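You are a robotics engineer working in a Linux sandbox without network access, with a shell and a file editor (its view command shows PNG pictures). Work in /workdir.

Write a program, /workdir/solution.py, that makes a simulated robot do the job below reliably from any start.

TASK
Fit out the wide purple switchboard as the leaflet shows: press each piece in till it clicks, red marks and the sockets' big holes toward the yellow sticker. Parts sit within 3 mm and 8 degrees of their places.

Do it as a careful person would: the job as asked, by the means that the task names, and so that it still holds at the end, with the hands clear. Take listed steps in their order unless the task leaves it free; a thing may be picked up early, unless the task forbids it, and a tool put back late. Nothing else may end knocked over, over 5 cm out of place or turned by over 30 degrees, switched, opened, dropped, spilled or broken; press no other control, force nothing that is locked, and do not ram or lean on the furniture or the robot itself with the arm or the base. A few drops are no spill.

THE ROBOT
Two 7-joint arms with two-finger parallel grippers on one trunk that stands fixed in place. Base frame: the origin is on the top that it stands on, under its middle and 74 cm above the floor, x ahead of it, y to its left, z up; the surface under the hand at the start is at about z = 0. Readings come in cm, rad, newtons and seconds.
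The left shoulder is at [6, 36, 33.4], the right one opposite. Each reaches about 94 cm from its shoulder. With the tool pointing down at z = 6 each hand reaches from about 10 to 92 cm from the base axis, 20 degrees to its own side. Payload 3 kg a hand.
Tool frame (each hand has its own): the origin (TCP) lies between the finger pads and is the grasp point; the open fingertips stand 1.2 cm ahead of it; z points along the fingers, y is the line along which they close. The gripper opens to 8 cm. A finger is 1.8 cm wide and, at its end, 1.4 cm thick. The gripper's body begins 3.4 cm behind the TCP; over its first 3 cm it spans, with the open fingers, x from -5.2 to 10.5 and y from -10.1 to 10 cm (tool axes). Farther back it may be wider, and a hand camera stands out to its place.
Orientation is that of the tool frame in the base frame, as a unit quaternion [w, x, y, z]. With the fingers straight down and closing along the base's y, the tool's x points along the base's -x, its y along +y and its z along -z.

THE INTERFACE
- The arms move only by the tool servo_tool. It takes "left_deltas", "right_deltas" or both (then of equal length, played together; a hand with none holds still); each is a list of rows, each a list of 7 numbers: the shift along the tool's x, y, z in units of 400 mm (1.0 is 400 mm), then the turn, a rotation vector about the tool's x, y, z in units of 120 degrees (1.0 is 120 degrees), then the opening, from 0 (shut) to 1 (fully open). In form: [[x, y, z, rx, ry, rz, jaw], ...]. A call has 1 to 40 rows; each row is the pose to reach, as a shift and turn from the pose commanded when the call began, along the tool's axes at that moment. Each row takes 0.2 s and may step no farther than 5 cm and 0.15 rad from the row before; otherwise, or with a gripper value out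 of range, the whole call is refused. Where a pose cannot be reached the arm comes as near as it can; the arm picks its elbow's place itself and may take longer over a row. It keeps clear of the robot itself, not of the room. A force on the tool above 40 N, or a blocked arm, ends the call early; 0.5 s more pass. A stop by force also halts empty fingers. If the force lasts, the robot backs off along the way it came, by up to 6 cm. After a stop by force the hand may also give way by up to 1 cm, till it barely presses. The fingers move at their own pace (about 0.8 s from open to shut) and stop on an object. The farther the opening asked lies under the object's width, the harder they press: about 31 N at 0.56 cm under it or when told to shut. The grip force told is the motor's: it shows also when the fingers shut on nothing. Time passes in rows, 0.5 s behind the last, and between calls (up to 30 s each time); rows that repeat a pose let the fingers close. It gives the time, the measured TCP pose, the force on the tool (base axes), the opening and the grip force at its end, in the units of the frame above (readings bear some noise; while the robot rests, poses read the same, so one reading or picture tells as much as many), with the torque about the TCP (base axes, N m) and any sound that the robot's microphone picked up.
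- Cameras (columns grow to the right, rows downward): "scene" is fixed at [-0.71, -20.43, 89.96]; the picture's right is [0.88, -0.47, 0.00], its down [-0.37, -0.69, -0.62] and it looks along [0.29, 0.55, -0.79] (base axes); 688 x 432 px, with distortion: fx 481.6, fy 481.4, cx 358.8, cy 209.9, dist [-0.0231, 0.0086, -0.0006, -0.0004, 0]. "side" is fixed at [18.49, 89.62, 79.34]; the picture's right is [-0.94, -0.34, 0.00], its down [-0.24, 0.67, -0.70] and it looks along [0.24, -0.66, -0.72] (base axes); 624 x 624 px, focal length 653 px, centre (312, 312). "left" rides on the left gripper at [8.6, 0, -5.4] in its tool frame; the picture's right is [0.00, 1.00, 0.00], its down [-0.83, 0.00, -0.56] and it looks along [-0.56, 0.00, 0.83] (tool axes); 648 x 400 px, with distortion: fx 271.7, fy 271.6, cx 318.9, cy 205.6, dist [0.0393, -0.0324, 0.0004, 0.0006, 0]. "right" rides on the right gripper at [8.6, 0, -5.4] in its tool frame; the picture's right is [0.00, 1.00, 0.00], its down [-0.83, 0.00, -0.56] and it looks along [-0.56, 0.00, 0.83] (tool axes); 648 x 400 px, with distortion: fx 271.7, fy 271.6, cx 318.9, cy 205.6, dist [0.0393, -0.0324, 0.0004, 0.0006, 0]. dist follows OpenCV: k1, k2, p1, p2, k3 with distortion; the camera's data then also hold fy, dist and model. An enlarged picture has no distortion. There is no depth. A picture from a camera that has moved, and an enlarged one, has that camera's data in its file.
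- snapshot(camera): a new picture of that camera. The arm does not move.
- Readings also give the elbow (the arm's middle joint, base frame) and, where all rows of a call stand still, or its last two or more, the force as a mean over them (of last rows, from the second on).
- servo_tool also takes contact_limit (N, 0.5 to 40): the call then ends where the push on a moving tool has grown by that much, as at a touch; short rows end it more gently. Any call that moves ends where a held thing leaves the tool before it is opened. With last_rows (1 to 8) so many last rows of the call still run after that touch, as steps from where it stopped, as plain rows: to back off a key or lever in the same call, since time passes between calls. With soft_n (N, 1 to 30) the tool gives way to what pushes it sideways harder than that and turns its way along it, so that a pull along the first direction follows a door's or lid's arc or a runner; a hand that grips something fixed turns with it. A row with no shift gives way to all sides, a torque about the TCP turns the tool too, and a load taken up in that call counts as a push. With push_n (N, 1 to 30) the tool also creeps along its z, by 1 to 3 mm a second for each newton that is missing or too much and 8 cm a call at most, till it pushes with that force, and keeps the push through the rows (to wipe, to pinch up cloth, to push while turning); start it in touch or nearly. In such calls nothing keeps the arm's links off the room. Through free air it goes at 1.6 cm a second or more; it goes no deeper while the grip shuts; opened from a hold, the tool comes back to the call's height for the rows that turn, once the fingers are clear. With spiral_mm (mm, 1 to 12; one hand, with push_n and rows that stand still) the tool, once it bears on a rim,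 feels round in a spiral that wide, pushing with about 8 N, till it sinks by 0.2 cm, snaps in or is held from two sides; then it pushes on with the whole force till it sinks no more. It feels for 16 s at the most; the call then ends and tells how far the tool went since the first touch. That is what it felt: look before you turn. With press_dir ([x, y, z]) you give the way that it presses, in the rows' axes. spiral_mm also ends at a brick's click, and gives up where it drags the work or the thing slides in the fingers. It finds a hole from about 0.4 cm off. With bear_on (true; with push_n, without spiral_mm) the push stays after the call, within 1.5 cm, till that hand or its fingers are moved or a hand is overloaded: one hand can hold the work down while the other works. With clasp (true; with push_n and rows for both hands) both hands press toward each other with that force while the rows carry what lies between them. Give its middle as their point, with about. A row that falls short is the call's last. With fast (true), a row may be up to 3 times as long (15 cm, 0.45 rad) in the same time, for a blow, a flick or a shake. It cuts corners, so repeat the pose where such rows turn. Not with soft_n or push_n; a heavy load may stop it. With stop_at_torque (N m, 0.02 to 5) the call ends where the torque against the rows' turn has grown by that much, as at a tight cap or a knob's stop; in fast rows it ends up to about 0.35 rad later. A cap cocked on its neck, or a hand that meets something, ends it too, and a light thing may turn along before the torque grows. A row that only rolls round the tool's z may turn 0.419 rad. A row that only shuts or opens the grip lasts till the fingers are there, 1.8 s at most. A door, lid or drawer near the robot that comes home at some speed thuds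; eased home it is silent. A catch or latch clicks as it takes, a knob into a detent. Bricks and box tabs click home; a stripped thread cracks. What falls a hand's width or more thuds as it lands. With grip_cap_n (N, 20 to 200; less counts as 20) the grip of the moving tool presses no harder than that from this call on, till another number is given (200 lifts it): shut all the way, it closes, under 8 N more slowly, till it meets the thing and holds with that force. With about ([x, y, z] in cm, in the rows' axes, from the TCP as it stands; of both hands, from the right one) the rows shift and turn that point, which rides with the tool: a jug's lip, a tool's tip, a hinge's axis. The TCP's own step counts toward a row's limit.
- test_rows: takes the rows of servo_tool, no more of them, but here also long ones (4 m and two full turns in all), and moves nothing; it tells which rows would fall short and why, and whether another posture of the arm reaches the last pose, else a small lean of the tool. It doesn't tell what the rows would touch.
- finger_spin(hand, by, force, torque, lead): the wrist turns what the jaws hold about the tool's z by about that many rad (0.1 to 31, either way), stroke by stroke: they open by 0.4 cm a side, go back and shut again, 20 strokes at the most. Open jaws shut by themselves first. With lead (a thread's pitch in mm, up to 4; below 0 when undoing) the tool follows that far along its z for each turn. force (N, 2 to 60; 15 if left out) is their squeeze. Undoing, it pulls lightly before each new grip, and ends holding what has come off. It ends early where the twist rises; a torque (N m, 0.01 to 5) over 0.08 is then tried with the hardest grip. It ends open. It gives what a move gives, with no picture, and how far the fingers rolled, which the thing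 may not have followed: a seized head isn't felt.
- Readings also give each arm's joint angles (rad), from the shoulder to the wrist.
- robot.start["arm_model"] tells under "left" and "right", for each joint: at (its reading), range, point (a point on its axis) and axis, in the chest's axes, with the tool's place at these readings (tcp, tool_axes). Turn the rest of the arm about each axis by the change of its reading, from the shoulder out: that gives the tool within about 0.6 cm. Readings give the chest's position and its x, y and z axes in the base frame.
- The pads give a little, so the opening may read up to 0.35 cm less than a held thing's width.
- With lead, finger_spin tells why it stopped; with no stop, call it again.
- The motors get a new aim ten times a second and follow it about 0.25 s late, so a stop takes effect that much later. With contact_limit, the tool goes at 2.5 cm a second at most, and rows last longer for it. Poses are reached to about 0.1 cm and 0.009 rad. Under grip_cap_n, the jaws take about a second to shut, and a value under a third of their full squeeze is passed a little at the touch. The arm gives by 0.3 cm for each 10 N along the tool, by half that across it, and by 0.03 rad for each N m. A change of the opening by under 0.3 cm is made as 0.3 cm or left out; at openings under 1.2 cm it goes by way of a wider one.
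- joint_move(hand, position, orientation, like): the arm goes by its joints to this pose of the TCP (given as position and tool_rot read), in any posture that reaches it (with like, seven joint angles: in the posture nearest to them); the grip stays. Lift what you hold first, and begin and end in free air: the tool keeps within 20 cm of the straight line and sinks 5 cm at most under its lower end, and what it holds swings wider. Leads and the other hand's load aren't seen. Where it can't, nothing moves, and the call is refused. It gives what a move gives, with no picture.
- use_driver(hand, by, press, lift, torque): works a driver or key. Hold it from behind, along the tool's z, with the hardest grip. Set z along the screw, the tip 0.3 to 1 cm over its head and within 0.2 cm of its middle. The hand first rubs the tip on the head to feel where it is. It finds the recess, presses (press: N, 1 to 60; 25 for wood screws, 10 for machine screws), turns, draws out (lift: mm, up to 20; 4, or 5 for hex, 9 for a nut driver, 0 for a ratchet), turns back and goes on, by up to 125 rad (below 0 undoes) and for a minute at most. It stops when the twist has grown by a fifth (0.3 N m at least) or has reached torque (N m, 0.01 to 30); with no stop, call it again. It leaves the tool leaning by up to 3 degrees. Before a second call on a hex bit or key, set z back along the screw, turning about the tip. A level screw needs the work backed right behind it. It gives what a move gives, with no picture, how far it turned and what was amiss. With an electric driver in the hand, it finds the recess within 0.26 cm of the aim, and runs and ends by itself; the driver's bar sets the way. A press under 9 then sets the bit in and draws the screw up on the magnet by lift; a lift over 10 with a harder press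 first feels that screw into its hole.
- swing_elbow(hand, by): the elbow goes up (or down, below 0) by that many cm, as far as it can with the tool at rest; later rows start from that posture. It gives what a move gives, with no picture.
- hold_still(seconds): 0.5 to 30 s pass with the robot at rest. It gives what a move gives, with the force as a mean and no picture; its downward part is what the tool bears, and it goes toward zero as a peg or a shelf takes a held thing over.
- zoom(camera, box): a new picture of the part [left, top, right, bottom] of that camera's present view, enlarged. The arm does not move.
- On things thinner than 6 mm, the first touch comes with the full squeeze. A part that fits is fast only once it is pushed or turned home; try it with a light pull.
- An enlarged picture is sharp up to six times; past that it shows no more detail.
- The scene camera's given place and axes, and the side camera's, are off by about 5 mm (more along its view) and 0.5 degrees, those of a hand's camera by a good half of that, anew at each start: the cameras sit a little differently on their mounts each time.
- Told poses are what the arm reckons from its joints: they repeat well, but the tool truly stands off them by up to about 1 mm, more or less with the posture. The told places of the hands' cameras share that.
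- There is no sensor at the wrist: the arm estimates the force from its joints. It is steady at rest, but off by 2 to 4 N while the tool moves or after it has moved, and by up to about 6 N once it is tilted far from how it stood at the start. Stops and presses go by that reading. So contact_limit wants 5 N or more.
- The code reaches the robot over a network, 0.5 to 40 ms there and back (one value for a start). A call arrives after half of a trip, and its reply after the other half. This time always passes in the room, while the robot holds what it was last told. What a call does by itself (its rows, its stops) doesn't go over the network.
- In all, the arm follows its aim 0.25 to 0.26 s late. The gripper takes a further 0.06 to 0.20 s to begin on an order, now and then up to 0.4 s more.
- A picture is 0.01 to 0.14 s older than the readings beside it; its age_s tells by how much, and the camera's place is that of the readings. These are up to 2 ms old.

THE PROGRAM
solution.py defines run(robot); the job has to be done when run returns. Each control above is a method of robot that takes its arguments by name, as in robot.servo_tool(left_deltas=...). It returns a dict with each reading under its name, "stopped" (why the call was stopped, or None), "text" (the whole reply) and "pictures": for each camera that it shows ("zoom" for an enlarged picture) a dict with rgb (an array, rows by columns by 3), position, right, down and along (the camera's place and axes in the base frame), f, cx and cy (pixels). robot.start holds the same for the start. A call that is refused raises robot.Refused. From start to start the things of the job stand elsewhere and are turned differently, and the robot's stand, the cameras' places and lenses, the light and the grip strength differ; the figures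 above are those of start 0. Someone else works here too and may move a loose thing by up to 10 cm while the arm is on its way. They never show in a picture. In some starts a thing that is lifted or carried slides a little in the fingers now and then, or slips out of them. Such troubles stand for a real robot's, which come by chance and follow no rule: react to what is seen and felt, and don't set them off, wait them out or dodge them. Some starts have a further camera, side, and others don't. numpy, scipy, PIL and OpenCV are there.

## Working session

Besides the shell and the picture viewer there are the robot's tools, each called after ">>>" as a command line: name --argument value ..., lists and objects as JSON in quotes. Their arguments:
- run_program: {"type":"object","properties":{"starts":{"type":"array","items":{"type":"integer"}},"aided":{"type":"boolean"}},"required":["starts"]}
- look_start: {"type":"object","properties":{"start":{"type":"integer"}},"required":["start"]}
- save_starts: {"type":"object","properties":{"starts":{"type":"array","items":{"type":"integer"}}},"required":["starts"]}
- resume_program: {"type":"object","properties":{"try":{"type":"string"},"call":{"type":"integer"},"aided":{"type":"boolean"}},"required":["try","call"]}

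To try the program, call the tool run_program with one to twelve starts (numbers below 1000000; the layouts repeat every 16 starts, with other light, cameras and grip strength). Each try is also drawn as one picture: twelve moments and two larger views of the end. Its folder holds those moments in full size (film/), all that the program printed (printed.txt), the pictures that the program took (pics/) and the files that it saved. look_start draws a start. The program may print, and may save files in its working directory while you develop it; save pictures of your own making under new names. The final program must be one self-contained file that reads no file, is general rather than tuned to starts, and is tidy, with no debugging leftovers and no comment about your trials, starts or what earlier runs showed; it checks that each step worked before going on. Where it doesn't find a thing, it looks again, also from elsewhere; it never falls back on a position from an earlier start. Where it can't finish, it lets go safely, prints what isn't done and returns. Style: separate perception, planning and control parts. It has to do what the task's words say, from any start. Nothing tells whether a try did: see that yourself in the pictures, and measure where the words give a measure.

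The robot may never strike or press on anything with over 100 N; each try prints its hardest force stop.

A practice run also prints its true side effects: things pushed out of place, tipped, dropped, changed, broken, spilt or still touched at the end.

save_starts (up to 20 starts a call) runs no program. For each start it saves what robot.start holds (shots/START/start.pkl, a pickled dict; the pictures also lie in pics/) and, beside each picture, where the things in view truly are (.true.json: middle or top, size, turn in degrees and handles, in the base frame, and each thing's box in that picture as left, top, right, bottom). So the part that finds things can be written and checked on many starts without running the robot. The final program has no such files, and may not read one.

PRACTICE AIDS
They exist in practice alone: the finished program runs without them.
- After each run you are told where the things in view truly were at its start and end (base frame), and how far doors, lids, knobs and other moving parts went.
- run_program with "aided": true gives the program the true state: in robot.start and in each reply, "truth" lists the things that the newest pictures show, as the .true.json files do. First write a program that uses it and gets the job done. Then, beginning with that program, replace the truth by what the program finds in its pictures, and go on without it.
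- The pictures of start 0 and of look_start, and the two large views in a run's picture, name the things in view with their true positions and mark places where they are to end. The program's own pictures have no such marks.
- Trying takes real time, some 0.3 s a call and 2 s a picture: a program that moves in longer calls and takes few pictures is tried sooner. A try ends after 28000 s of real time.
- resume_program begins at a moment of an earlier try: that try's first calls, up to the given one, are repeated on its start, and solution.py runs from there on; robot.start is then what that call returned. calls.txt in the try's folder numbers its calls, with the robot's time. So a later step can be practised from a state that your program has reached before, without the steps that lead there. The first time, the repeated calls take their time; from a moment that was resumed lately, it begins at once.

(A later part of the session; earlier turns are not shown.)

>>> run_program --starts '[160014,160004,160013,160000,160001,160002,160003,160005,160006,160007,160008,160009]'

```text
start 160014: the program ran to its end; ended at 763 s after 414 calls; force stops 0; side effects: none; picture: runs/050_start160014/film.png
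truly, at the start (base frame, cm): wide purple switchboard middle [31.5, 9.5, 2.5], turned -90.0 degrees; clip-in switch middle [31.3, 34.1, 1.1], turned -178.0 degrees; clip-in switch middle [57.1, 37.9, 1.1], turned -105.0 degrees; clip-in switch middle [39.4, 29.4, 1.1], turned -107.0 degrees; clip-in switch middle [17.9, 27.9, 1.1], turned 46.0 degrees; clip-in switch middle [24.1, 36.7, 1.1], turned 72.0 degrees; clip-in blank middle [43.0, 22.7, 0.9], turned -177.0 degrees; neon indicator middle [41.9, -21.8, 1.1], turned 72.0 degrees; clip-in socket middle [17.2, -12.4, 0.8], turned -69.0 degrees; clip-in socket middle [34.1, -10.5, 0.8], turned 75.0 degrees; fan regulator middle [27.9, -19.8, 2.0], turned 144.0 degrees; fuse holder middle [41.7, -10.9, 0.9], turned -176.0 degrees; regulator knob middle [24.1, -12.1, 0.9], turned 15.0 degrees; blue fuse middle [14.7, -0.4, 1.4], turned -20.0 degrees; switchboard leaflet middle [56.9, 9.5, 13.3], turned -90.0 degrees; long side middle [45.0, 51.0, 2.0], turned -2.0 degrees
truly, at the end (base frame, cm): wide purple switchboard middle [31.8, 9.6, 2.5], turned -89.0 degrees; clip-in switch middle [27.7, 13.1, 4.7], turned -89.0 degrees; clip-in switch middle [27.8, 9.5, 4.7], turned -89.0 degrees; clip-in switch middle [27.7, 16.7, 4.7], turned -89.0 degrees; clip-in switch middle [27.8, 5.9, 4.7], turned -89.0 degrees; clip-in switch middle [27.9, 2.3, 4.7], turned -89.0 degrees; clip-in blank middle [27.9, -1.3, 4.5], turned 91.0 degrees; neon indicator middle [27.6, 20.3, 4.7], turned 92.0 degrees; clip-in socket middle [34.7, 14.7, 4.6], turned -89.0 degrees; clip-in socket middle [34.8, 7.8, 4.6], turned -89.0 degrees; fan regulator middle [34.9, 0.5, 4.6], turned -89.0 degrees; fuse holder middle [34.6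, 20.4, 4.5], turned -89.0 degrees; regulator knob middle [34.9, 0.5, 6.3], turned -88.0 degrees; blue fuse middle [34.6, 20.4, 5.4], turned -89.0 degrees
Setback: a part slipped out of the right hand.
All parts are fitted.

start 160004: the program ran to its end; ended at 787 s after 420 calls; force stops 0; side effects: none; picture: runs/050_start160004/film.png
truly, at the start (base frame, cm): wide purple switchboard middle [31.5, 9.5, 2.5], turned -90.0 degrees; clip-in switch middle [3.2, 23.2, 1.1], turned -168.0 degrees; clip-in switch middle [50.0, 36.6, 1.1], turned -64.0 degrees; clip-in switch middle [42.7, 24.4, 1.1], turned -173.0 degrees; clip-in switch middle [10.0, 17.3, 1.1], turned -171.0 degrees; clip-in switch middle [24.7, 34.3, 1.1], turned -142.0 degrees; clip-in blank middle [33.3, 33.2, 0.9], turned -75.0 degrees; neon indicator middle [44.9, -20.4, 1.1], turned -105.0 degrees; clip-in socket middle [14.3, -14.1, 0.8], turned 138.0 degrees; clip-in socket middle [27.4, -11.5, 0.8], turned -15.0 degrees; fan regulator middle [40.4, -10.0, 2.0], turned -105.0 degrees; fuse holder middle [30.5, -20.0, 0.9], turned 53.0 degrees; regulator knob middle [14.7, 7.0, 0.9], turned 34.0 degrees; blue fuse middle [20.2, 1.9, 1.4], turned 31.0 degrees; long side middle [45.0, 51.0, 2.0], turned -2.0 degrees; switchboard leaflet middle [56.9, 9.5, 13.3], turned -90.0 degrees
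truly, at the end (base frame, cm): wide purple switchboard middle [32.0, 9.5, 2.5], turned -90.0 degrees; clip-in switch middle [28.0, 2.3, 4.7], turned -90.0 degrees; clip-in switch middle [28.0, 9.5, 4.7], turned -90.0 degrees; clip-in switch middle [28.0, 16.7, 4.7], turned -90.0 degrees; clip-in switch middle [28.0, 5.9, 4.7], turned -90.0 degrees; clip-in switch middle [28.0, 13.1, 4.7], turned -90.0 degrees; clip-in blank middle [28.0, -1.3, 4.5], turned -90.0 degrees; neon indicator middle [28.0, 20.3, 4.7], turned 90.0 degrees; clip-in socket middle [35.0, 7.7, 4.6], turned -90.0 degrees; clip-in socket middle [35.0, 14.6, 4.6], turned -90.0 degrees; fan regulator middle [35.0, 0.4, 4.6], turned -90.0 degrees; fuse holder middle [35.0, 20.3, 4.5], turned -90.0 degrees; regulator knob middle [35.0, 0.4, 6.3], turned -89.0 degrees; blue fuse middle [35.0, 20.3, 5.4], turned 90.0 degrees
All parts are fitted.

start 160013: the program ran to its end; ended at 1149 s after 540 calls; force stops 0; side effects: none; picture: runs/050_start160013/film.png
truly, at the start (base frame, cm): wide purple switchboard middle [30.4, 10.4, 2.5], turned -88.0 degrees; clip-in switch middle [30.6, 32.4, 1.1], turned -70.0 degrees; clip-in switch middle [14.3, 8.6, 1.1], turned -105.0 degrees; clip-in switch middle [12.6, 15.8, 1.1], turned 0.0 degrees; clip-in switch middle [39.7, 33.3, 1.1], turned -30.0 degrees; clip-in switch middle [19.8, 38.0, 1.1], turned 49.0 degrees; clip-in blank middle [12.2, 25.0, 0.9], turned -20.0 degrees; neon indicator middle [39.3, -21.1, 1.1], turned 166.0 degrees; clip-in socket middle [14.7, -23.5, 0.8], turned 138.0 degrees; clip-in socket middle [11.6, -0.6, 0.8], turned 120.0 degrees; fan regulator middle [50.3, -13.8, 2.0], turned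 7.0 degrees; fuse holder middle [4.7, -13.2, 0.9], turned 60.0 degrees; regulator knob middle [26.5, -13.7, 0.9], turned -115.0 degrees; blue fuse middle [19.4, -11.4, 1.4], turned -144.0 degrees; long side middle [45.0, 51.0, 2.0], turned -2.0 degrees; long side middle [45.0, 57.5, 2.0], turned 2.0 degrees
truly, at the end (base frame, cm): wide purple switchboard middle [30.5, 10.4, 2.5], turned -88.0 degrees; clip-in switch middle [26.2, 17.5, 4.7], turned -88.0 degrees; clip-in switch middle [26.3, 13.9, 4.7], turned -89.0 degrees; clip-in switch middle [26.6, 6.7, 4.7], turned -88.0 degrees; clip-in switch middle [26.5, 10.3, 4.7], turned -88.0 degrees; clip-in switch middle [26.7, 3.1, 4.7], turned -88.0 degrees; clip-in blank middle [26.9, -0.5, 4.5], turned 92.0 degrees; neon indicator middle [26.1, 21.1, 4.7], turned -88.0 degrees; clip-in socket middle [33.5, 8.7, 4.6], turned -88.0 degrees; clip-in socket middle [33.3, 15.6, 4.6], turned -88.0 degrees; fan regulator middle [33.8, 1.4, 4.6], turned -88.0 degrees; fuse holder middle [33.1, 21.3, 4.5], turned 92.0 degrees; regulator knob middle [33.8, 1.4, 6.3], turned -88.0 degrees; blue fuse middle [33.1, 21.3, 5.4], turned -88.0 degrees
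Setback: the socket has to be taken in another way.
Setback: the switch has to be taken in another way.
Setback: the right hand does not reach the blank.
Setback: the right hand does not reach the blank.
Setback: the right hand does not reach the blank.
All parts are fitted.

start 160000: the program ran to its end; ended at 832 s after 428 calls; force stops 1, the hardest at 40 N; side effects: none; picture: runs/050_start160000/film.png
truly, at the start (base frame, cm): wide purple switchboard middle [37.7, 25.7, 2.5], turned -93.0 degrees; clip-in switch middle [21.5, 39.4, 1.1], turned 59.0 degrees; clip-in switch middle [47.3, 49.3, 1.1], turned -97.0 degrees; clip-in switch middle [23.5, 32.2, 1.1], turned 116.0 degrees; clip-in switch middle [15.0, 25.1, 1.1], turned -74.0 degrees; clip-in switch middle [34.8, 48.4, 1.1], turned -159.0 degrees; clip-in blank middle [59.0, 53.3, 0.9], turned -113.0 degrees; neon indicator middle [21.4, 17.1, 1.1], turned 142.0 degrees; clip-in socket middle [25.5, 2.1, 0.8], turned 50.0 degrees; clip-in socket middle [36.7, 4.8, 0.8], turned 32.0 degrees; fan regulator middle [10.4, 9.7, 2.0], turned 147.0 degrees; fuse holder middle [45.2, -4.5, 0.9], turned 110.0 degrees; regulator knob middle [21.8, 25.5, 0.9], turned -139.0 degrees; blue fuse middle [23.3, 11.0, 1.4], turned -75.0 degrees; switchboard leaflet middle [61.9, 24.5, 13.3], turned -90.0 degrees; yellow lamp dome middle [44.0, -15.0, 2.9], turned -90.0 degrees
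truly, at the end (base frame, cm): wide purple switchboard middle [39.1, 25.9, 2.5], turned -93.0 degrees; clip-in switch middle [35.1, 26.1, 4.7], turned -93.0 degrees; clip-in switch middle [34.8, 18.9, 4.7], turned -93.0 degrees; clip-in switch middle [35.3, 29.6, 4.7], turned -93.0 degrees; clip-in switch middle [35.5, 33.2, 4.7], turned -93.0 degrees; clip-in switch middle [35.0, 22.5, 4.7], turned -92.0 degrees; clip-in blank middle [34.6, 15.3, 4.5], turned -93.0 degrees; neon indicator middle [35.6, 36.8, 4.7], turned 88.0 degrees; clip-in socket middle [42.4, 30.8, 4.6], turned -93.0 degrees; clip-in socket middle [42.0, 23.9, 4.6], turned -93.0 degrees; fan regulator middle [41.7, 16.6, 4.6], turned -92.0 degrees; fuse holder middle [42.6, 36.5, 4.5], turned -92.0 degrees; regulator knob middle [41.7, 16.6, 6.3], turned -92.0 degrees; blue fuse middle [42.7, 36.5, 5.4], turned -92.0 degrees
Setback: the switch has to be taken in another way.
All parts are fitted.

start 160001: the program ran to its end; ended at 707 s after 389 calls; force stops 0; side effects: none; picture: runs/050_start160001/film.png
truly, at the start (base frame, cm): wide purple switchboard middle [33.3, 8.8, 2.5], turned -86.0 degrees; clip-in switch middle [18.8, 10.2, 1.1], turned 53.0 degrees; clip-in switch middle [28.7, 35.7, 1.1], turned -10.0 degrees; clip-in switch middle [36.5, 30.3, 1.1], turned -104.0 degrees; clip-in switch middle [38.2, 39.3, 1.1], turned -50.0 degrees; clip-in switch middle [16.5, 18.2, 1.1], turned 76.0 degrees; clip-in blank middle [55.1, 32.7, 0.9], turned -150.0 degrees; neon indicator middle [17.4, 2.0, 1.1], turned 52.0 degrees; clip-in socket middle [22.2, -11.8, 0.8], turned -69.0 degrees; clip-in socket middle [30.3, -12.1, 0.8], turned -87.0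 degrees; fan regulator middle [39.7, -12.2, 2.0], turned -164.0 degrees; fuse holder middle [41.2, -22.2, 0.9], turned 45.0 degrees; regulator knob middle [16.7, 24.1, 0.9], turned 169.0 degrees; blue fuse middle [7.6, 11.1, 1.4], turned -140.0 degrees; switchboard leaflet middle [54.9, 6.3, 13.3], turned -89.0 degrees; long side middle [45.0, 51.0, 2.0], turned -2.0 degrees
truly, at the end (base frame, cm): wide purple switchboard middle [34.2, 9.0, 2.5], turned -86.0 degrees; clip-in switch middle [30.2, 8.7, 4.7], turned -86.0 degrees; clip-in switch middle [30.0, 12.3, 4.7], turned -85.0 degrees; clip-in switch middle [29.7, 15.9, 4.7], turned -86.0 degrees; clip-in switch middle [30.5, 5.1, 4.7], turned -86.0 degrees; clip-in switch middle [30.8, 1.5, 4.7], turned -87.0 degrees; clip-in blank middle [31.0, -2.1, 4.5], turned 94.0 degrees; neon indicator middle [29.4, 19.4, 4.7], turned 94.0 degrees; clip-in socket middle [36.8, 14.3, 4.6], turned -86.0 degrees; clip-in socket middle [37.3, 7.4, 4.6], turned -86.0 degrees; fan regulator middle [37.9, 0.1, 4.6], turned -86.0 degrees; fuse holder middle [36.4, 20.0, 4.5], turned 94.0 degrees; regulator knob middle [37.9, 0.1, 6.3], turned -86.0 degrees; blue fuse middle [36.5, 20.0, 5.4], turned 94.0 degrees
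All parts are fitted.

start 160002: the program ran to its end; ended at 1434 s after 602 calls; force stops 3, the hardest at 40 N; side effects: none; picture: runs/050_start160002/film.png
truly, at the start (base frame, cm): wide purple switchboard middle [36.5, 34.5, 2.5], turned -90.0 degrees; clip-in switch middle [44.1, 54.4, 1.1], turned 28.0 degrees; clip-in switch middle [21.5, 52.8, 1.1], turned -78.0 degrees; clip-in switch middle [17.2, 59.2, 1.1], turned -71.0 degrees; clip-in switch middle [47.9, 39.9, 1.1], turned 7.0 degrees; clip-in switch middle [35.8, 59.9, 1.1], turned 131.0 degrees; clip-in blank middle [47.5, 62.4, 0.9], turned 97.0 degrees; neon indicator middle [17.4, 9.3, 1.1], turned -173.0 degrees; clip-in socket middle [22.1, 35.4, 0.8], turned -174.0 degrees; clip-in socket middle [33.4, 11.8, 0.8], turned -154.0 degrees; fan regulator middle [44.3, 12.4, 2.0], turned 123.0 degrees; fuse holder middle [14.0, 21.3, 0.9], turned 159.0 degrees; regulator knob middle [20.8, 28.3, 0.9], turned 120.0 degrees; blue fuse middle [24.7, 47.5, 1.4], turned 1.0 degrees; yellow lamp dome middle [44.0, -5.0, 2.9], turned -90.0 degrees; red lamp dome middle [35.5, -5.0, 2.9], turned -90.0 degrees
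truly, at the end (base frame, cm): wide purple switchboard middle [36.8, 35.1, 2.5], turned -90.0 degrees; clip-in switch middle [32.8, 35.1, 4.7], turned -90.0 degrees; clip-in switch middle [32.8, 38.7, 4.7], turned -90.0 degrees; clip-in switch middle [32.8, 27.9, 4.7], turned -90.0 degrees; clip-in switch middle [32.8, 42.3, 4.7], turned -90.0 degrees; clip-in switch middle [32.8, 31.5, 4.7], turned -90.0 degrees; clip-in blank middle [32.7, 24.3, 4.5], turned 90.0 degrees; neon indicator middle [32.8, 45.9, 4.7], turned -90.0 degrees; clip-in socket middle [39.8, 33.3, 4.6], turned -90.0 degrees; clip-in socket middle [39.8, 40.2, 4.6], turned -90.0 degrees; fan regulator middle [39.8, 26.0, 4.6], turned -90.0 degrees; fuse holder middle [39.8, 45.9, 4.5], turned -90.0 degrees; regulator knob middle [39.8, 26.0, 6.3], turned -90.0 degrees; blue fuse middle [39.9, 45.9, 5.4], turned 90.0 degrees
Setback: a part slipped out of the right hand.
Setback: a part slipped out of the left hand.
All parts are fitted.

start 160003: the program ran to its end; ended at 799 s after 415 calls; force stops 1, the hardest at 40 N; side effects: none; picture: runs/050_start160003/film.png
truly, at the start (base frame, cm): wide purple switchboard middle [35.8, 13.2, 2.5], turned -89.0 degrees; clip-in switch middle [17.4, 20.2, 1.1], turned -79.0 degrees; clip-in switch middle [17.0, 13.4, 1.1], turned 118.0 degrees; clip-in switch middle [47.7, 6.9, 1.1], turned -178.0 degrees; clip-in switch middle [39.6, 32.5, 1.1], turned -18.0 degrees; clip-in switch middle [20.0, 26.9, 1.1], turned -160.0 degrees; clip-in blank middle [54.3, 42.6, 0.9], turned 32.0 degrees; neon indicator middle [27.9, -5.4, 1.1], turned -93.0 degrees; clip-in socket middle [53.4, -15.2, 0.8], turned 55.0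 degrees; clip-in socket middle [24.8, -12.5, 0.8], turned 1.0 degrees; fan regulator middle [39.7, -10.4, 2.0], turned 93.0 degrees; fuse holder middle [12.7, 1.0, 0.9], turned 117.0 degrees; regulator knob middle [47.0, -1.9, 0.9], turned 80.0 degrees; blue fuse middle [24.1, 10.2, 1.4], turned 147.0 degrees; long side middle [50.0, 56.0, 2.0], turned -2.0 degrees; yellow lamp dome middle [44.0, -25.0, 2.9], turned -90.0 degrees
truly, at the end (base frame, cm): wide purple switchboard middle [35.9, 13.3, 2.5], turned -90.0 degrees; clip-in switch middle [31.9, 20.4, 4.7], turned -89.0 degrees; clip-in switch middle [31.9, 13.2, 4.7], turned -89.0 degrees; clip-in switch middle [31.9, 16.8, 4.7], turned -89.0 degrees; clip-in switch middle [32.0, 6.0, 4.7], turned -90.0 degrees; clip-in switch middle [32.0, 9.6, 4.7], turned -90.0 degrees; clip-in blank middle [32.0, 2.4, 4.5], turned -89.0 degrees; neon indicator middle [31.9, 24.0, 4.7], turned -90.0 degrees; clip-in socket middle [38.9, 18.4, 4.6], turned -90.0 degrees; clip-in socket middle [39.0, 11.5, 4.6], turned -90.0 degrees; fan regulator middle [39.0, 4.2, 4.6], turned -90.0 degrees; fuse holder middle [38.9, 24.1, 4.5], turned 90.0 degrees; regulator knob middle [39.0, 4.2, 6.3], turned -90.0 degrees; blue fuse middle [38.9, 24.1, 5.4], turned 90.0 degrees
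All parts are fitted.

start 160005: the program ran to its end; ended at 706 s after 370 calls; force stops 0; side effects: none; picture: runs/050_start160005/film.png
truly, at the start (base frame, cm): wide purple switchboard middle [36.5, 19.5, 2.5], turned -90.0 degrees; clip-in switch middle [23.7, 12.1, 1.1], turned -16.0 degrees; clip-in switch middle [29.9, 41.2, 1.1], turned 113.0 degrees; clip-in switch middle [38.0, 38.2, 1.1], turned 85.0 degrees; clip-in switch middle [44.6, 46.5, 1.1], turned 21.0 degrees; clip-in switch middle [22.1, 43.9, 1.1], turned 47.0 degrees; clip-in blank middle [37.8, 44.7, 0.9], turned 153.0 degrees; neon indicator middle [39.3, 1.2, 1.1], turned -66.0 degrees; clip-in socket middle [28.0, -9.0, 0.8], turned 71.0 degrees; clip-in socket middle [15.4, -0.7, 0.8], turned -59.0 degrees; fan regulator middle [27.5, 0.8, 2.0], turned -86.0 degrees; fuse holder middle [39.7, -8.7, 0.9], turned -80.0 degrees; regulator knob middle [16.9, 12.1, 0.9], turned 99.0 degrees; blue fuse middle [15.4, 27.3, 1.4], turned -33.0 degrees; switchboard leaflet middle [60.1, 19.5, 13.3], turned -87.0 degrees; long side middle [50.0, 61.0, 2.0], turned -2.0 degrees
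truly, at the end (base frame, cm): wide purple switchboard middle [36.8, 19.7, 2.5], turned -90.0 degrees; clip-in switch middle [32.8, 26.9, 4.7], turned -90.0 degrees; clip-in switch middle [32.8, 23.3, 4.7], turned -90.0 degrees; clip-in switch middle [32.8, 16.1, 4.7], turned -90.0 degrees; clip-in switch middle [32.8, 19.7, 4.7], turned -90.0 degrees; clip-in switch middle [32.8, 12.5, 4.7], turned -89.0 degrees; clip-in blank middle [32.8, 8.9, 4.5], turned 90.0 degrees; neon indicator middle [32.7, 30.5, 4.7], turned -90.0 degrees; clip-in socket middle [39.8, 24.8, 4.6], turned -90.0 degrees; clip-in socket middle [39.8, 17.9, 4.6], turned -90.0 degrees; fan regulator middle [39.8, 10.6, 4.6], turned -90.0 degrees; fuse holder middle [39.7, 30.5, 4.5], turned -90.0 degrees; regulator knob middle [39.8, 10.6, 6.3], turned -90.0 degrees; blue fuse middle [39.8, 30.5, 5.4], turned -89.0 degrees
All parts are fitted.

start 160006: the program ran to its end; ended at 950 s after 471 calls; force stops 2, the hardest at 40 N; side effects: none; picture: runs/050_start160006/film.png
truly, at the start (base frame, cm): wide purple switchboard middle [37.7, 24.7, 2.5], turned -91.0 degrees; clip-in switch middle [16.2, 46.5, 1.1], turned -107.0 degrees; clip-in switch middle [42.2, 45.7, 1.1], turned 106.0 degrees; clip-in switch middle [10.5, 22.4, 1.1], turned -152.0 degrees; clip-in switch middle [59.8, 52.1, 1.1], turned -142.0 degrees; clip-in switch middle [20.8, 54.0, 1.1], turned 19.0 degrees; clip-in blank middle [21.0, 30.3, 0.9], turned -112.0 degrees; neon indicator middle [11.1, 4.6, 1.1], turned 130.0 degrees; clip-in socket middle [26.5, 4.8, 0.8], turned 8.0 degrees; clip-in socket middle [41.6, 5.2, 0.8], turned -96.0 degrees; fan regulator middle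 [43.9, -3.3, 2.0], turned 77.0 degrees; fuse holder middle [32.4, -3.4, 0.9], turned 14.0 degrees; regulator knob middle [16.6, 19.5, 0.9], turned -110.0 degrees; blue fuse middle [22.4, 17.8, 1.4], turned 35.0 degrees; switchboard leaflet middle [61.9, 24.5, 13.3], turned -90.0 degrees; yellow lamp dome middle [44.0, -15.0, 2.9], turned -90.0 degrees
truly, at the end (base frame, cm): wide purple switchboard middle [38.6, 25.1, 2.5], turned -90.0 degrees; clip-in switch middle [34.6, 21.5, 4.7], turned -90.0 degrees; clip-in switch middle [34.6, 28.7, 4.7], turned -90.0 degrees; clip-in switch middle [34.6, 32.3, 4.7], turned -90.0 degrees; clip-in switch middle [34.6, 17.9, 4.7], turned -91.0 degrees; clip-in switch middle [34.6, 25.1, 4.7], turned -90.0 degrees; clip-in blank middle [34.6, 14.3, 4.5], turned -91.0 degrees; neon indicator middle [34.6, 35.9, 4.7], turned 90.0 degrees; clip-in socket middle [41.6, 23.3, 4.6], turned -90.0 degrees; clip-in socket middle [41.6, 30.2, 4.6], turned -90.0 degrees; fan regulator middle [41.6, 16.0, 4.6], turned -90.0 degrees; fuse holder middle [41.6, 35.9, 4.5], turned 90.0 degrees; regulator knob middle [41.6, 16.0, 6.3], turned -90.0 degrees; blue fuse middle [41.7, 35.9, 5.4], turned 90.0 degrees
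Setback: the fingers did not close on the socket.
All parts are fitted.

start 160007: the program ran to its end; ended at 864 s after 436 calls; force stops 0; side effects: none; picture: runs/050_start160007/film.png
truly, at the start (base frame, cm): wide purple switchboard middle [34.7, 13.4, 2.5], turned -91.0 degrees; clip-in switch middle [28.3, 32.8, 1.1], turned 170.0 degrees; clip-in switch middle [19.8, 12.9, 1.1], turned -98.0 degrees; clip-in switch middle [42.1, 32.5, 1.1], turned -167.0 degrees; clip-in switch middle [21.9, 27.8, 1.1], turned -177.0 degrees; clip-in switch middle [25.1, 42.0, 1.1], turned -85.0 degrees; clip-in blank middle [41.4, 39.7, 0.9], turned 85.0 degrees; neon indicator middle [20.3, -1.2, 1.1], turned 133.0 degrees; clip-in socket middle [17.8, -10.1, 0.8], turned -53.0 degrees; clip-in socket middle [33.9, -11.4, 0.8], turned -86.0 degrees; fan regulator middle [52.0, -17.6, 2.0], turned -51.0 degrees; fuse holder middle [44.3, -5.1, 0.9], turned 106.0 degrees; regulator knob middle [14.2, -18.6, 0.9], turned -123.0 degrees; blue fuse middle [47.3, 19.1, 1.4], turned 154.0 degrees; long side middle [50.0, 56.0, 2.0], turned -2.0 degrees; switchboard leaflet middle [61.9, 14.5, 13.3], turned -90.0 degrees
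truly, at the end (base frame, cm): wide purple switchboard middle [35.2, 13.4, 2.5], turned -90.0 degrees; clip-in switch middle [31.2, 13.5, 4.7], turned -90.0 degrees; clip-in switch middle [31.2, 17.1, 4.7], turned -90.0 degrees; clip-in switch middle [31.1, 9.9, 4.7], turned -90.0 degrees; clip-in switch middle [31.2, 20.7, 4.7], turned -90.0 degrees; clip-in switch middle [31.1, 6.3, 4.7], turned -90.0 degrees; clip-in blank middle [31.1, 2.7, 4.5], turned 89.0 degrees; neon indicator middle [31.2, 24.3, 4.7], turned 90.0 degrees; clip-in socket middle [38.1, 11.6, 4.6], turned -90.0 degrees; clip-in socket middle [38.2, 18.5, 4.6], turned -90.0 degrees; fan regulator middle [38.1, 4.3, 4.6], turned -91.0 degrees; fuse holder middle [38.2, 24.2, 4.5], turned 89.0 degrees; regulator knob middle [38.1, 4.3, 6.3], turned -91.0 degrees; blue fuse middle [38.3, 24.2, 5.4], turned 89.0 degrees
Setback: the fingers did not close on the switch.
All parts are fitted.

start 160008: the program ran to its end; ended at 728 s after 382 calls; force stops 1, the hardest at 40 N; side effects: none; picture: runs/050_start160008/film.png
truly, at the start (base frame, cm): wide purple switchboard middle [35.4, 12.9, 2.5], turned -90.0 degrees; clip-in switch middle [29.1, 34.3, 1.1], turned -6.0 degrees; clip-in switch middle [21.2, 39.1, 1.1], turned -166.0 degrees; clip-in switch middle [56.7, 41.6, 1.1], turned -43.0 degrees; clip-in switch middle [13.1, 15.7, 1.1], turned -172.0 degrees; clip-in switch middle [24.3, 30.8, 1.1], turned -179.0 degrees; clip-in blank middle [41.5, 32.5, 0.9], turned -84.0 degrees; neon indicator middle [45.3, -5.6, 1.1], turned 120.0 degrees; clip-in socket middle [39.1, -16.7, 0.8], turned -1.0 degrees; clip-in socket middle [18.1, -1.0, 0.8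], turned 159.0 degrees; fan regulator middle [54.8, -14.2, 2.0], turned -149.0 degrees; fuse holder middle [32.7, -7.2, 0.9], turned 77.0 degrees; regulator knob middle [23.7, 20.7, 0.9], turned -46.0 degrees; blue fuse middle [31.6, -17.6, 1.4], turned 31.0 degrees; switchboard leaflet middle [61.9, 14.5, 13.3], turned -90.0 degrees; long side middle [50.0, 56.0, 2.0], turned -2.0 degrees
truly, at the end (base frame, cm): wide purple switchboard middle [35.6, 13.0, 2.5], turned -89.0 degrees; clip-in switch middle [31.5, 20.1, 4.7], turned -89.0 degrees; clip-in switch middle [31.8, 5.7, 4.7], turned -89.0 degrees; clip-in switch middle [31.7, 9.3, 4.7], turned -89.0 degrees; clip-in switch middle [31.6, 12.9, 4.7], turned -89.0 degrees; clip-in switch middle [31.6, 16.5, 4.7], turned -89.0 degrees; clip-in blank middle [31.8, 2.1, 4.5], turned -89.0 degrees; neon indicator middle [31.5, 23.7, 4.7], turned 91.0 degrees; clip-in socket middle [38.7, 11.2, 4.6], turned -89.0 degrees; clip-in socket middle [38.6, 18.1, 4.6], turned -89.0 degrees; fan regulator middle [38.8, 3.9, 4.6], turned -89.0 degrees; fuse holder middle [38.5, 23.8, 4.5], turned 91.0 degrees; regulator knob middle [38.8, 3.9, 6.3], turned -89.0 degrees; blue fuse middle [38.5, 23.8, 5.4], turned -89.0 degrees
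All parts are fitted.

start 160009: the program ran to its end; ended at 806 s after 410 calls; force stops 1, the hardest at 40 N; side effects: none; picture: runs/050_start160009/film.png
truly, at the start (base frame, cm): wide purple switchboard middle [40.8, 10.9, 2.5], turned -88.0 degrees; clip-in switch middle [17.6, 26.3, 1.1], turned 170.0 degrees; clip-in switch middle [25.2, -1.2, 1.1], turned 5.0 degrees; clip-in switch middle [49.4, 32.2, 1.1], turned 2.0 degrees; clip-in switch middle [28.2, 29.4, 1.1], turned 78.0 degrees; clip-in switch middle [23.1, 16.0, 1.1], turned 164.0 degrees; clip-in blank middle [28.3, 36.5, 0.9], turned -77.0 degrees; neon indicator middle [6.7, -7.4, 1.1], turned 33.0 degrees; clip-in socket middle [28.2, -19.3, 0.8], turned -169.0 degrees; clip-in socket middle [38.0, -8.3, 0.8], turned -90.0 degrees; fan regulator middle [45.7, -10.7, 2.0], turned -99.0 degrees; fuse holder middle [17.8, 3.9, 0.9], turned -22.0 degrees; regulator knob middle [37.2, -22.5, 0.9], turned 89.0 degrees; blue fuse middle [24.2, -8.9, 1.4], turned -55.0 degrees; switchboard leaflet middle [61.2, 6.1, 13.3], turned -90.0 degrees; yellow lamp dome middle [44.0, -30.0, 2.9], turned -90.0 degrees
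truly, at the end (base frame, cm): wide purple switchboard middle [41.3, 10.9, 2.5], turned -88.0 degrees; clip-in switch middle [37.5, 3.6, 4.7], turned -88.0 degrees; clip-in switch middle [37.3, 10.8, 4.7], turned -88.0 degrees; clip-in switch middle [37.4, 7.2, 4.7], turned -88.0 degrees; clip-in switch middle [37.2, 14.4, 4.7], turned -88.0 degrees; clip-in switch middle [37.1, 18.0, 4.7], turned -88.0 degrees; clip-in blank middle [37.6, 0.0, 4.5], turned 92.0 degrees; neon indicator middle [36.9, 21.6, 4.7], turned -88.0 degrees; clip-in socket middle [44.1, 16.1, 4.6], turned -88.0 degrees; clip-in socket middle [44.3, 9.2, 4.6], turned -88.0 degrees; fan regulator middle [44.6, 1.9, 4.6], turned -88.0 degrees; fuse holder middle [43.9, 21.8, 4.5], turned 92.0 degrees; regulator knob middle [44.6, 1.9, 6.3], turned -87.0 degrees; blue fuse middle [44.0, 21.8, 5.4], turned -88.0 degrees
Setback: the socket has to be taken in another way.
Setback: the fingers did not close on the regulator.
All parts are fitted.
```

```bash
cd /workdir; cmp solution.py dev/final_v5.py && echo same; wc solution.py; ls runs | tail -5; cat dev/meas.py; grep -n "open(\|np.load\|imread\|truth\|pickle" solution.py | head
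```

```text
same
  2481  15342 127237 solution.py
050_start160007
050_start160008
050_start160009
050_start160013
050_start160014
import numpy as np,sys
# board; 5 switches; blank; neon; 2 sockets; regulator; holder; knob; fuse   (x y z turn)
def check(name,txt):
    v=np.array(txt.replace(';',' ').split(),float).reshape(-1,4); b=v[0]; a=np.radians(b[3])
    R=np.array([[np.cos(a),-np.sin(a)],[np.sin(a),np.cos(a)]])
    kinds=['sw']*5+['bl','ne','so','so','re','ho','kn','fu']
    pl={'sw':[(3.6*i,-4) for i in range(-2,3)],'bl':[(10.8,-4)],'ne':[(-10.8,-4)],'so':[(-5.1,3),(1.8,3)],'re':[(9.1,3)],'ho':[(-10.8,3)],'kn':[(9.1,3)],'fu':[(-10.8,3)]}
    zz={'sw':4.7,'bl':4.55,'ne':4.7,'so':4.6,'re':4.6,'ho':4.5,'kn':6.3,'fu':5.4}
    used=set();E=[];A=[];Zs=[]
    for k,p in zip(kinds,v[1:]):
        q=(p[:2]-b[:2])@R; d=[np.linalg.norm(q-x) for x in pl[k]]; i=int(np.argmin(d)); used.add((k,i))
        per=360 if k in('sw','so','re','kn') else 180
        E.append(d[i]);A.append(abs((p[3]-b[3]+per/2)%per-per/2));Zs.append(abs(p[2]-zz[k]))
    print(name,'places',len(used),'max off %.1f mm'%(10*max(E)),'max turn %.0f'%max(A),'max dz %.1f mm'%(10*max(Zs)))
for l in sys.stdin:
    if l.strip(): check(*l.split(':'))
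```

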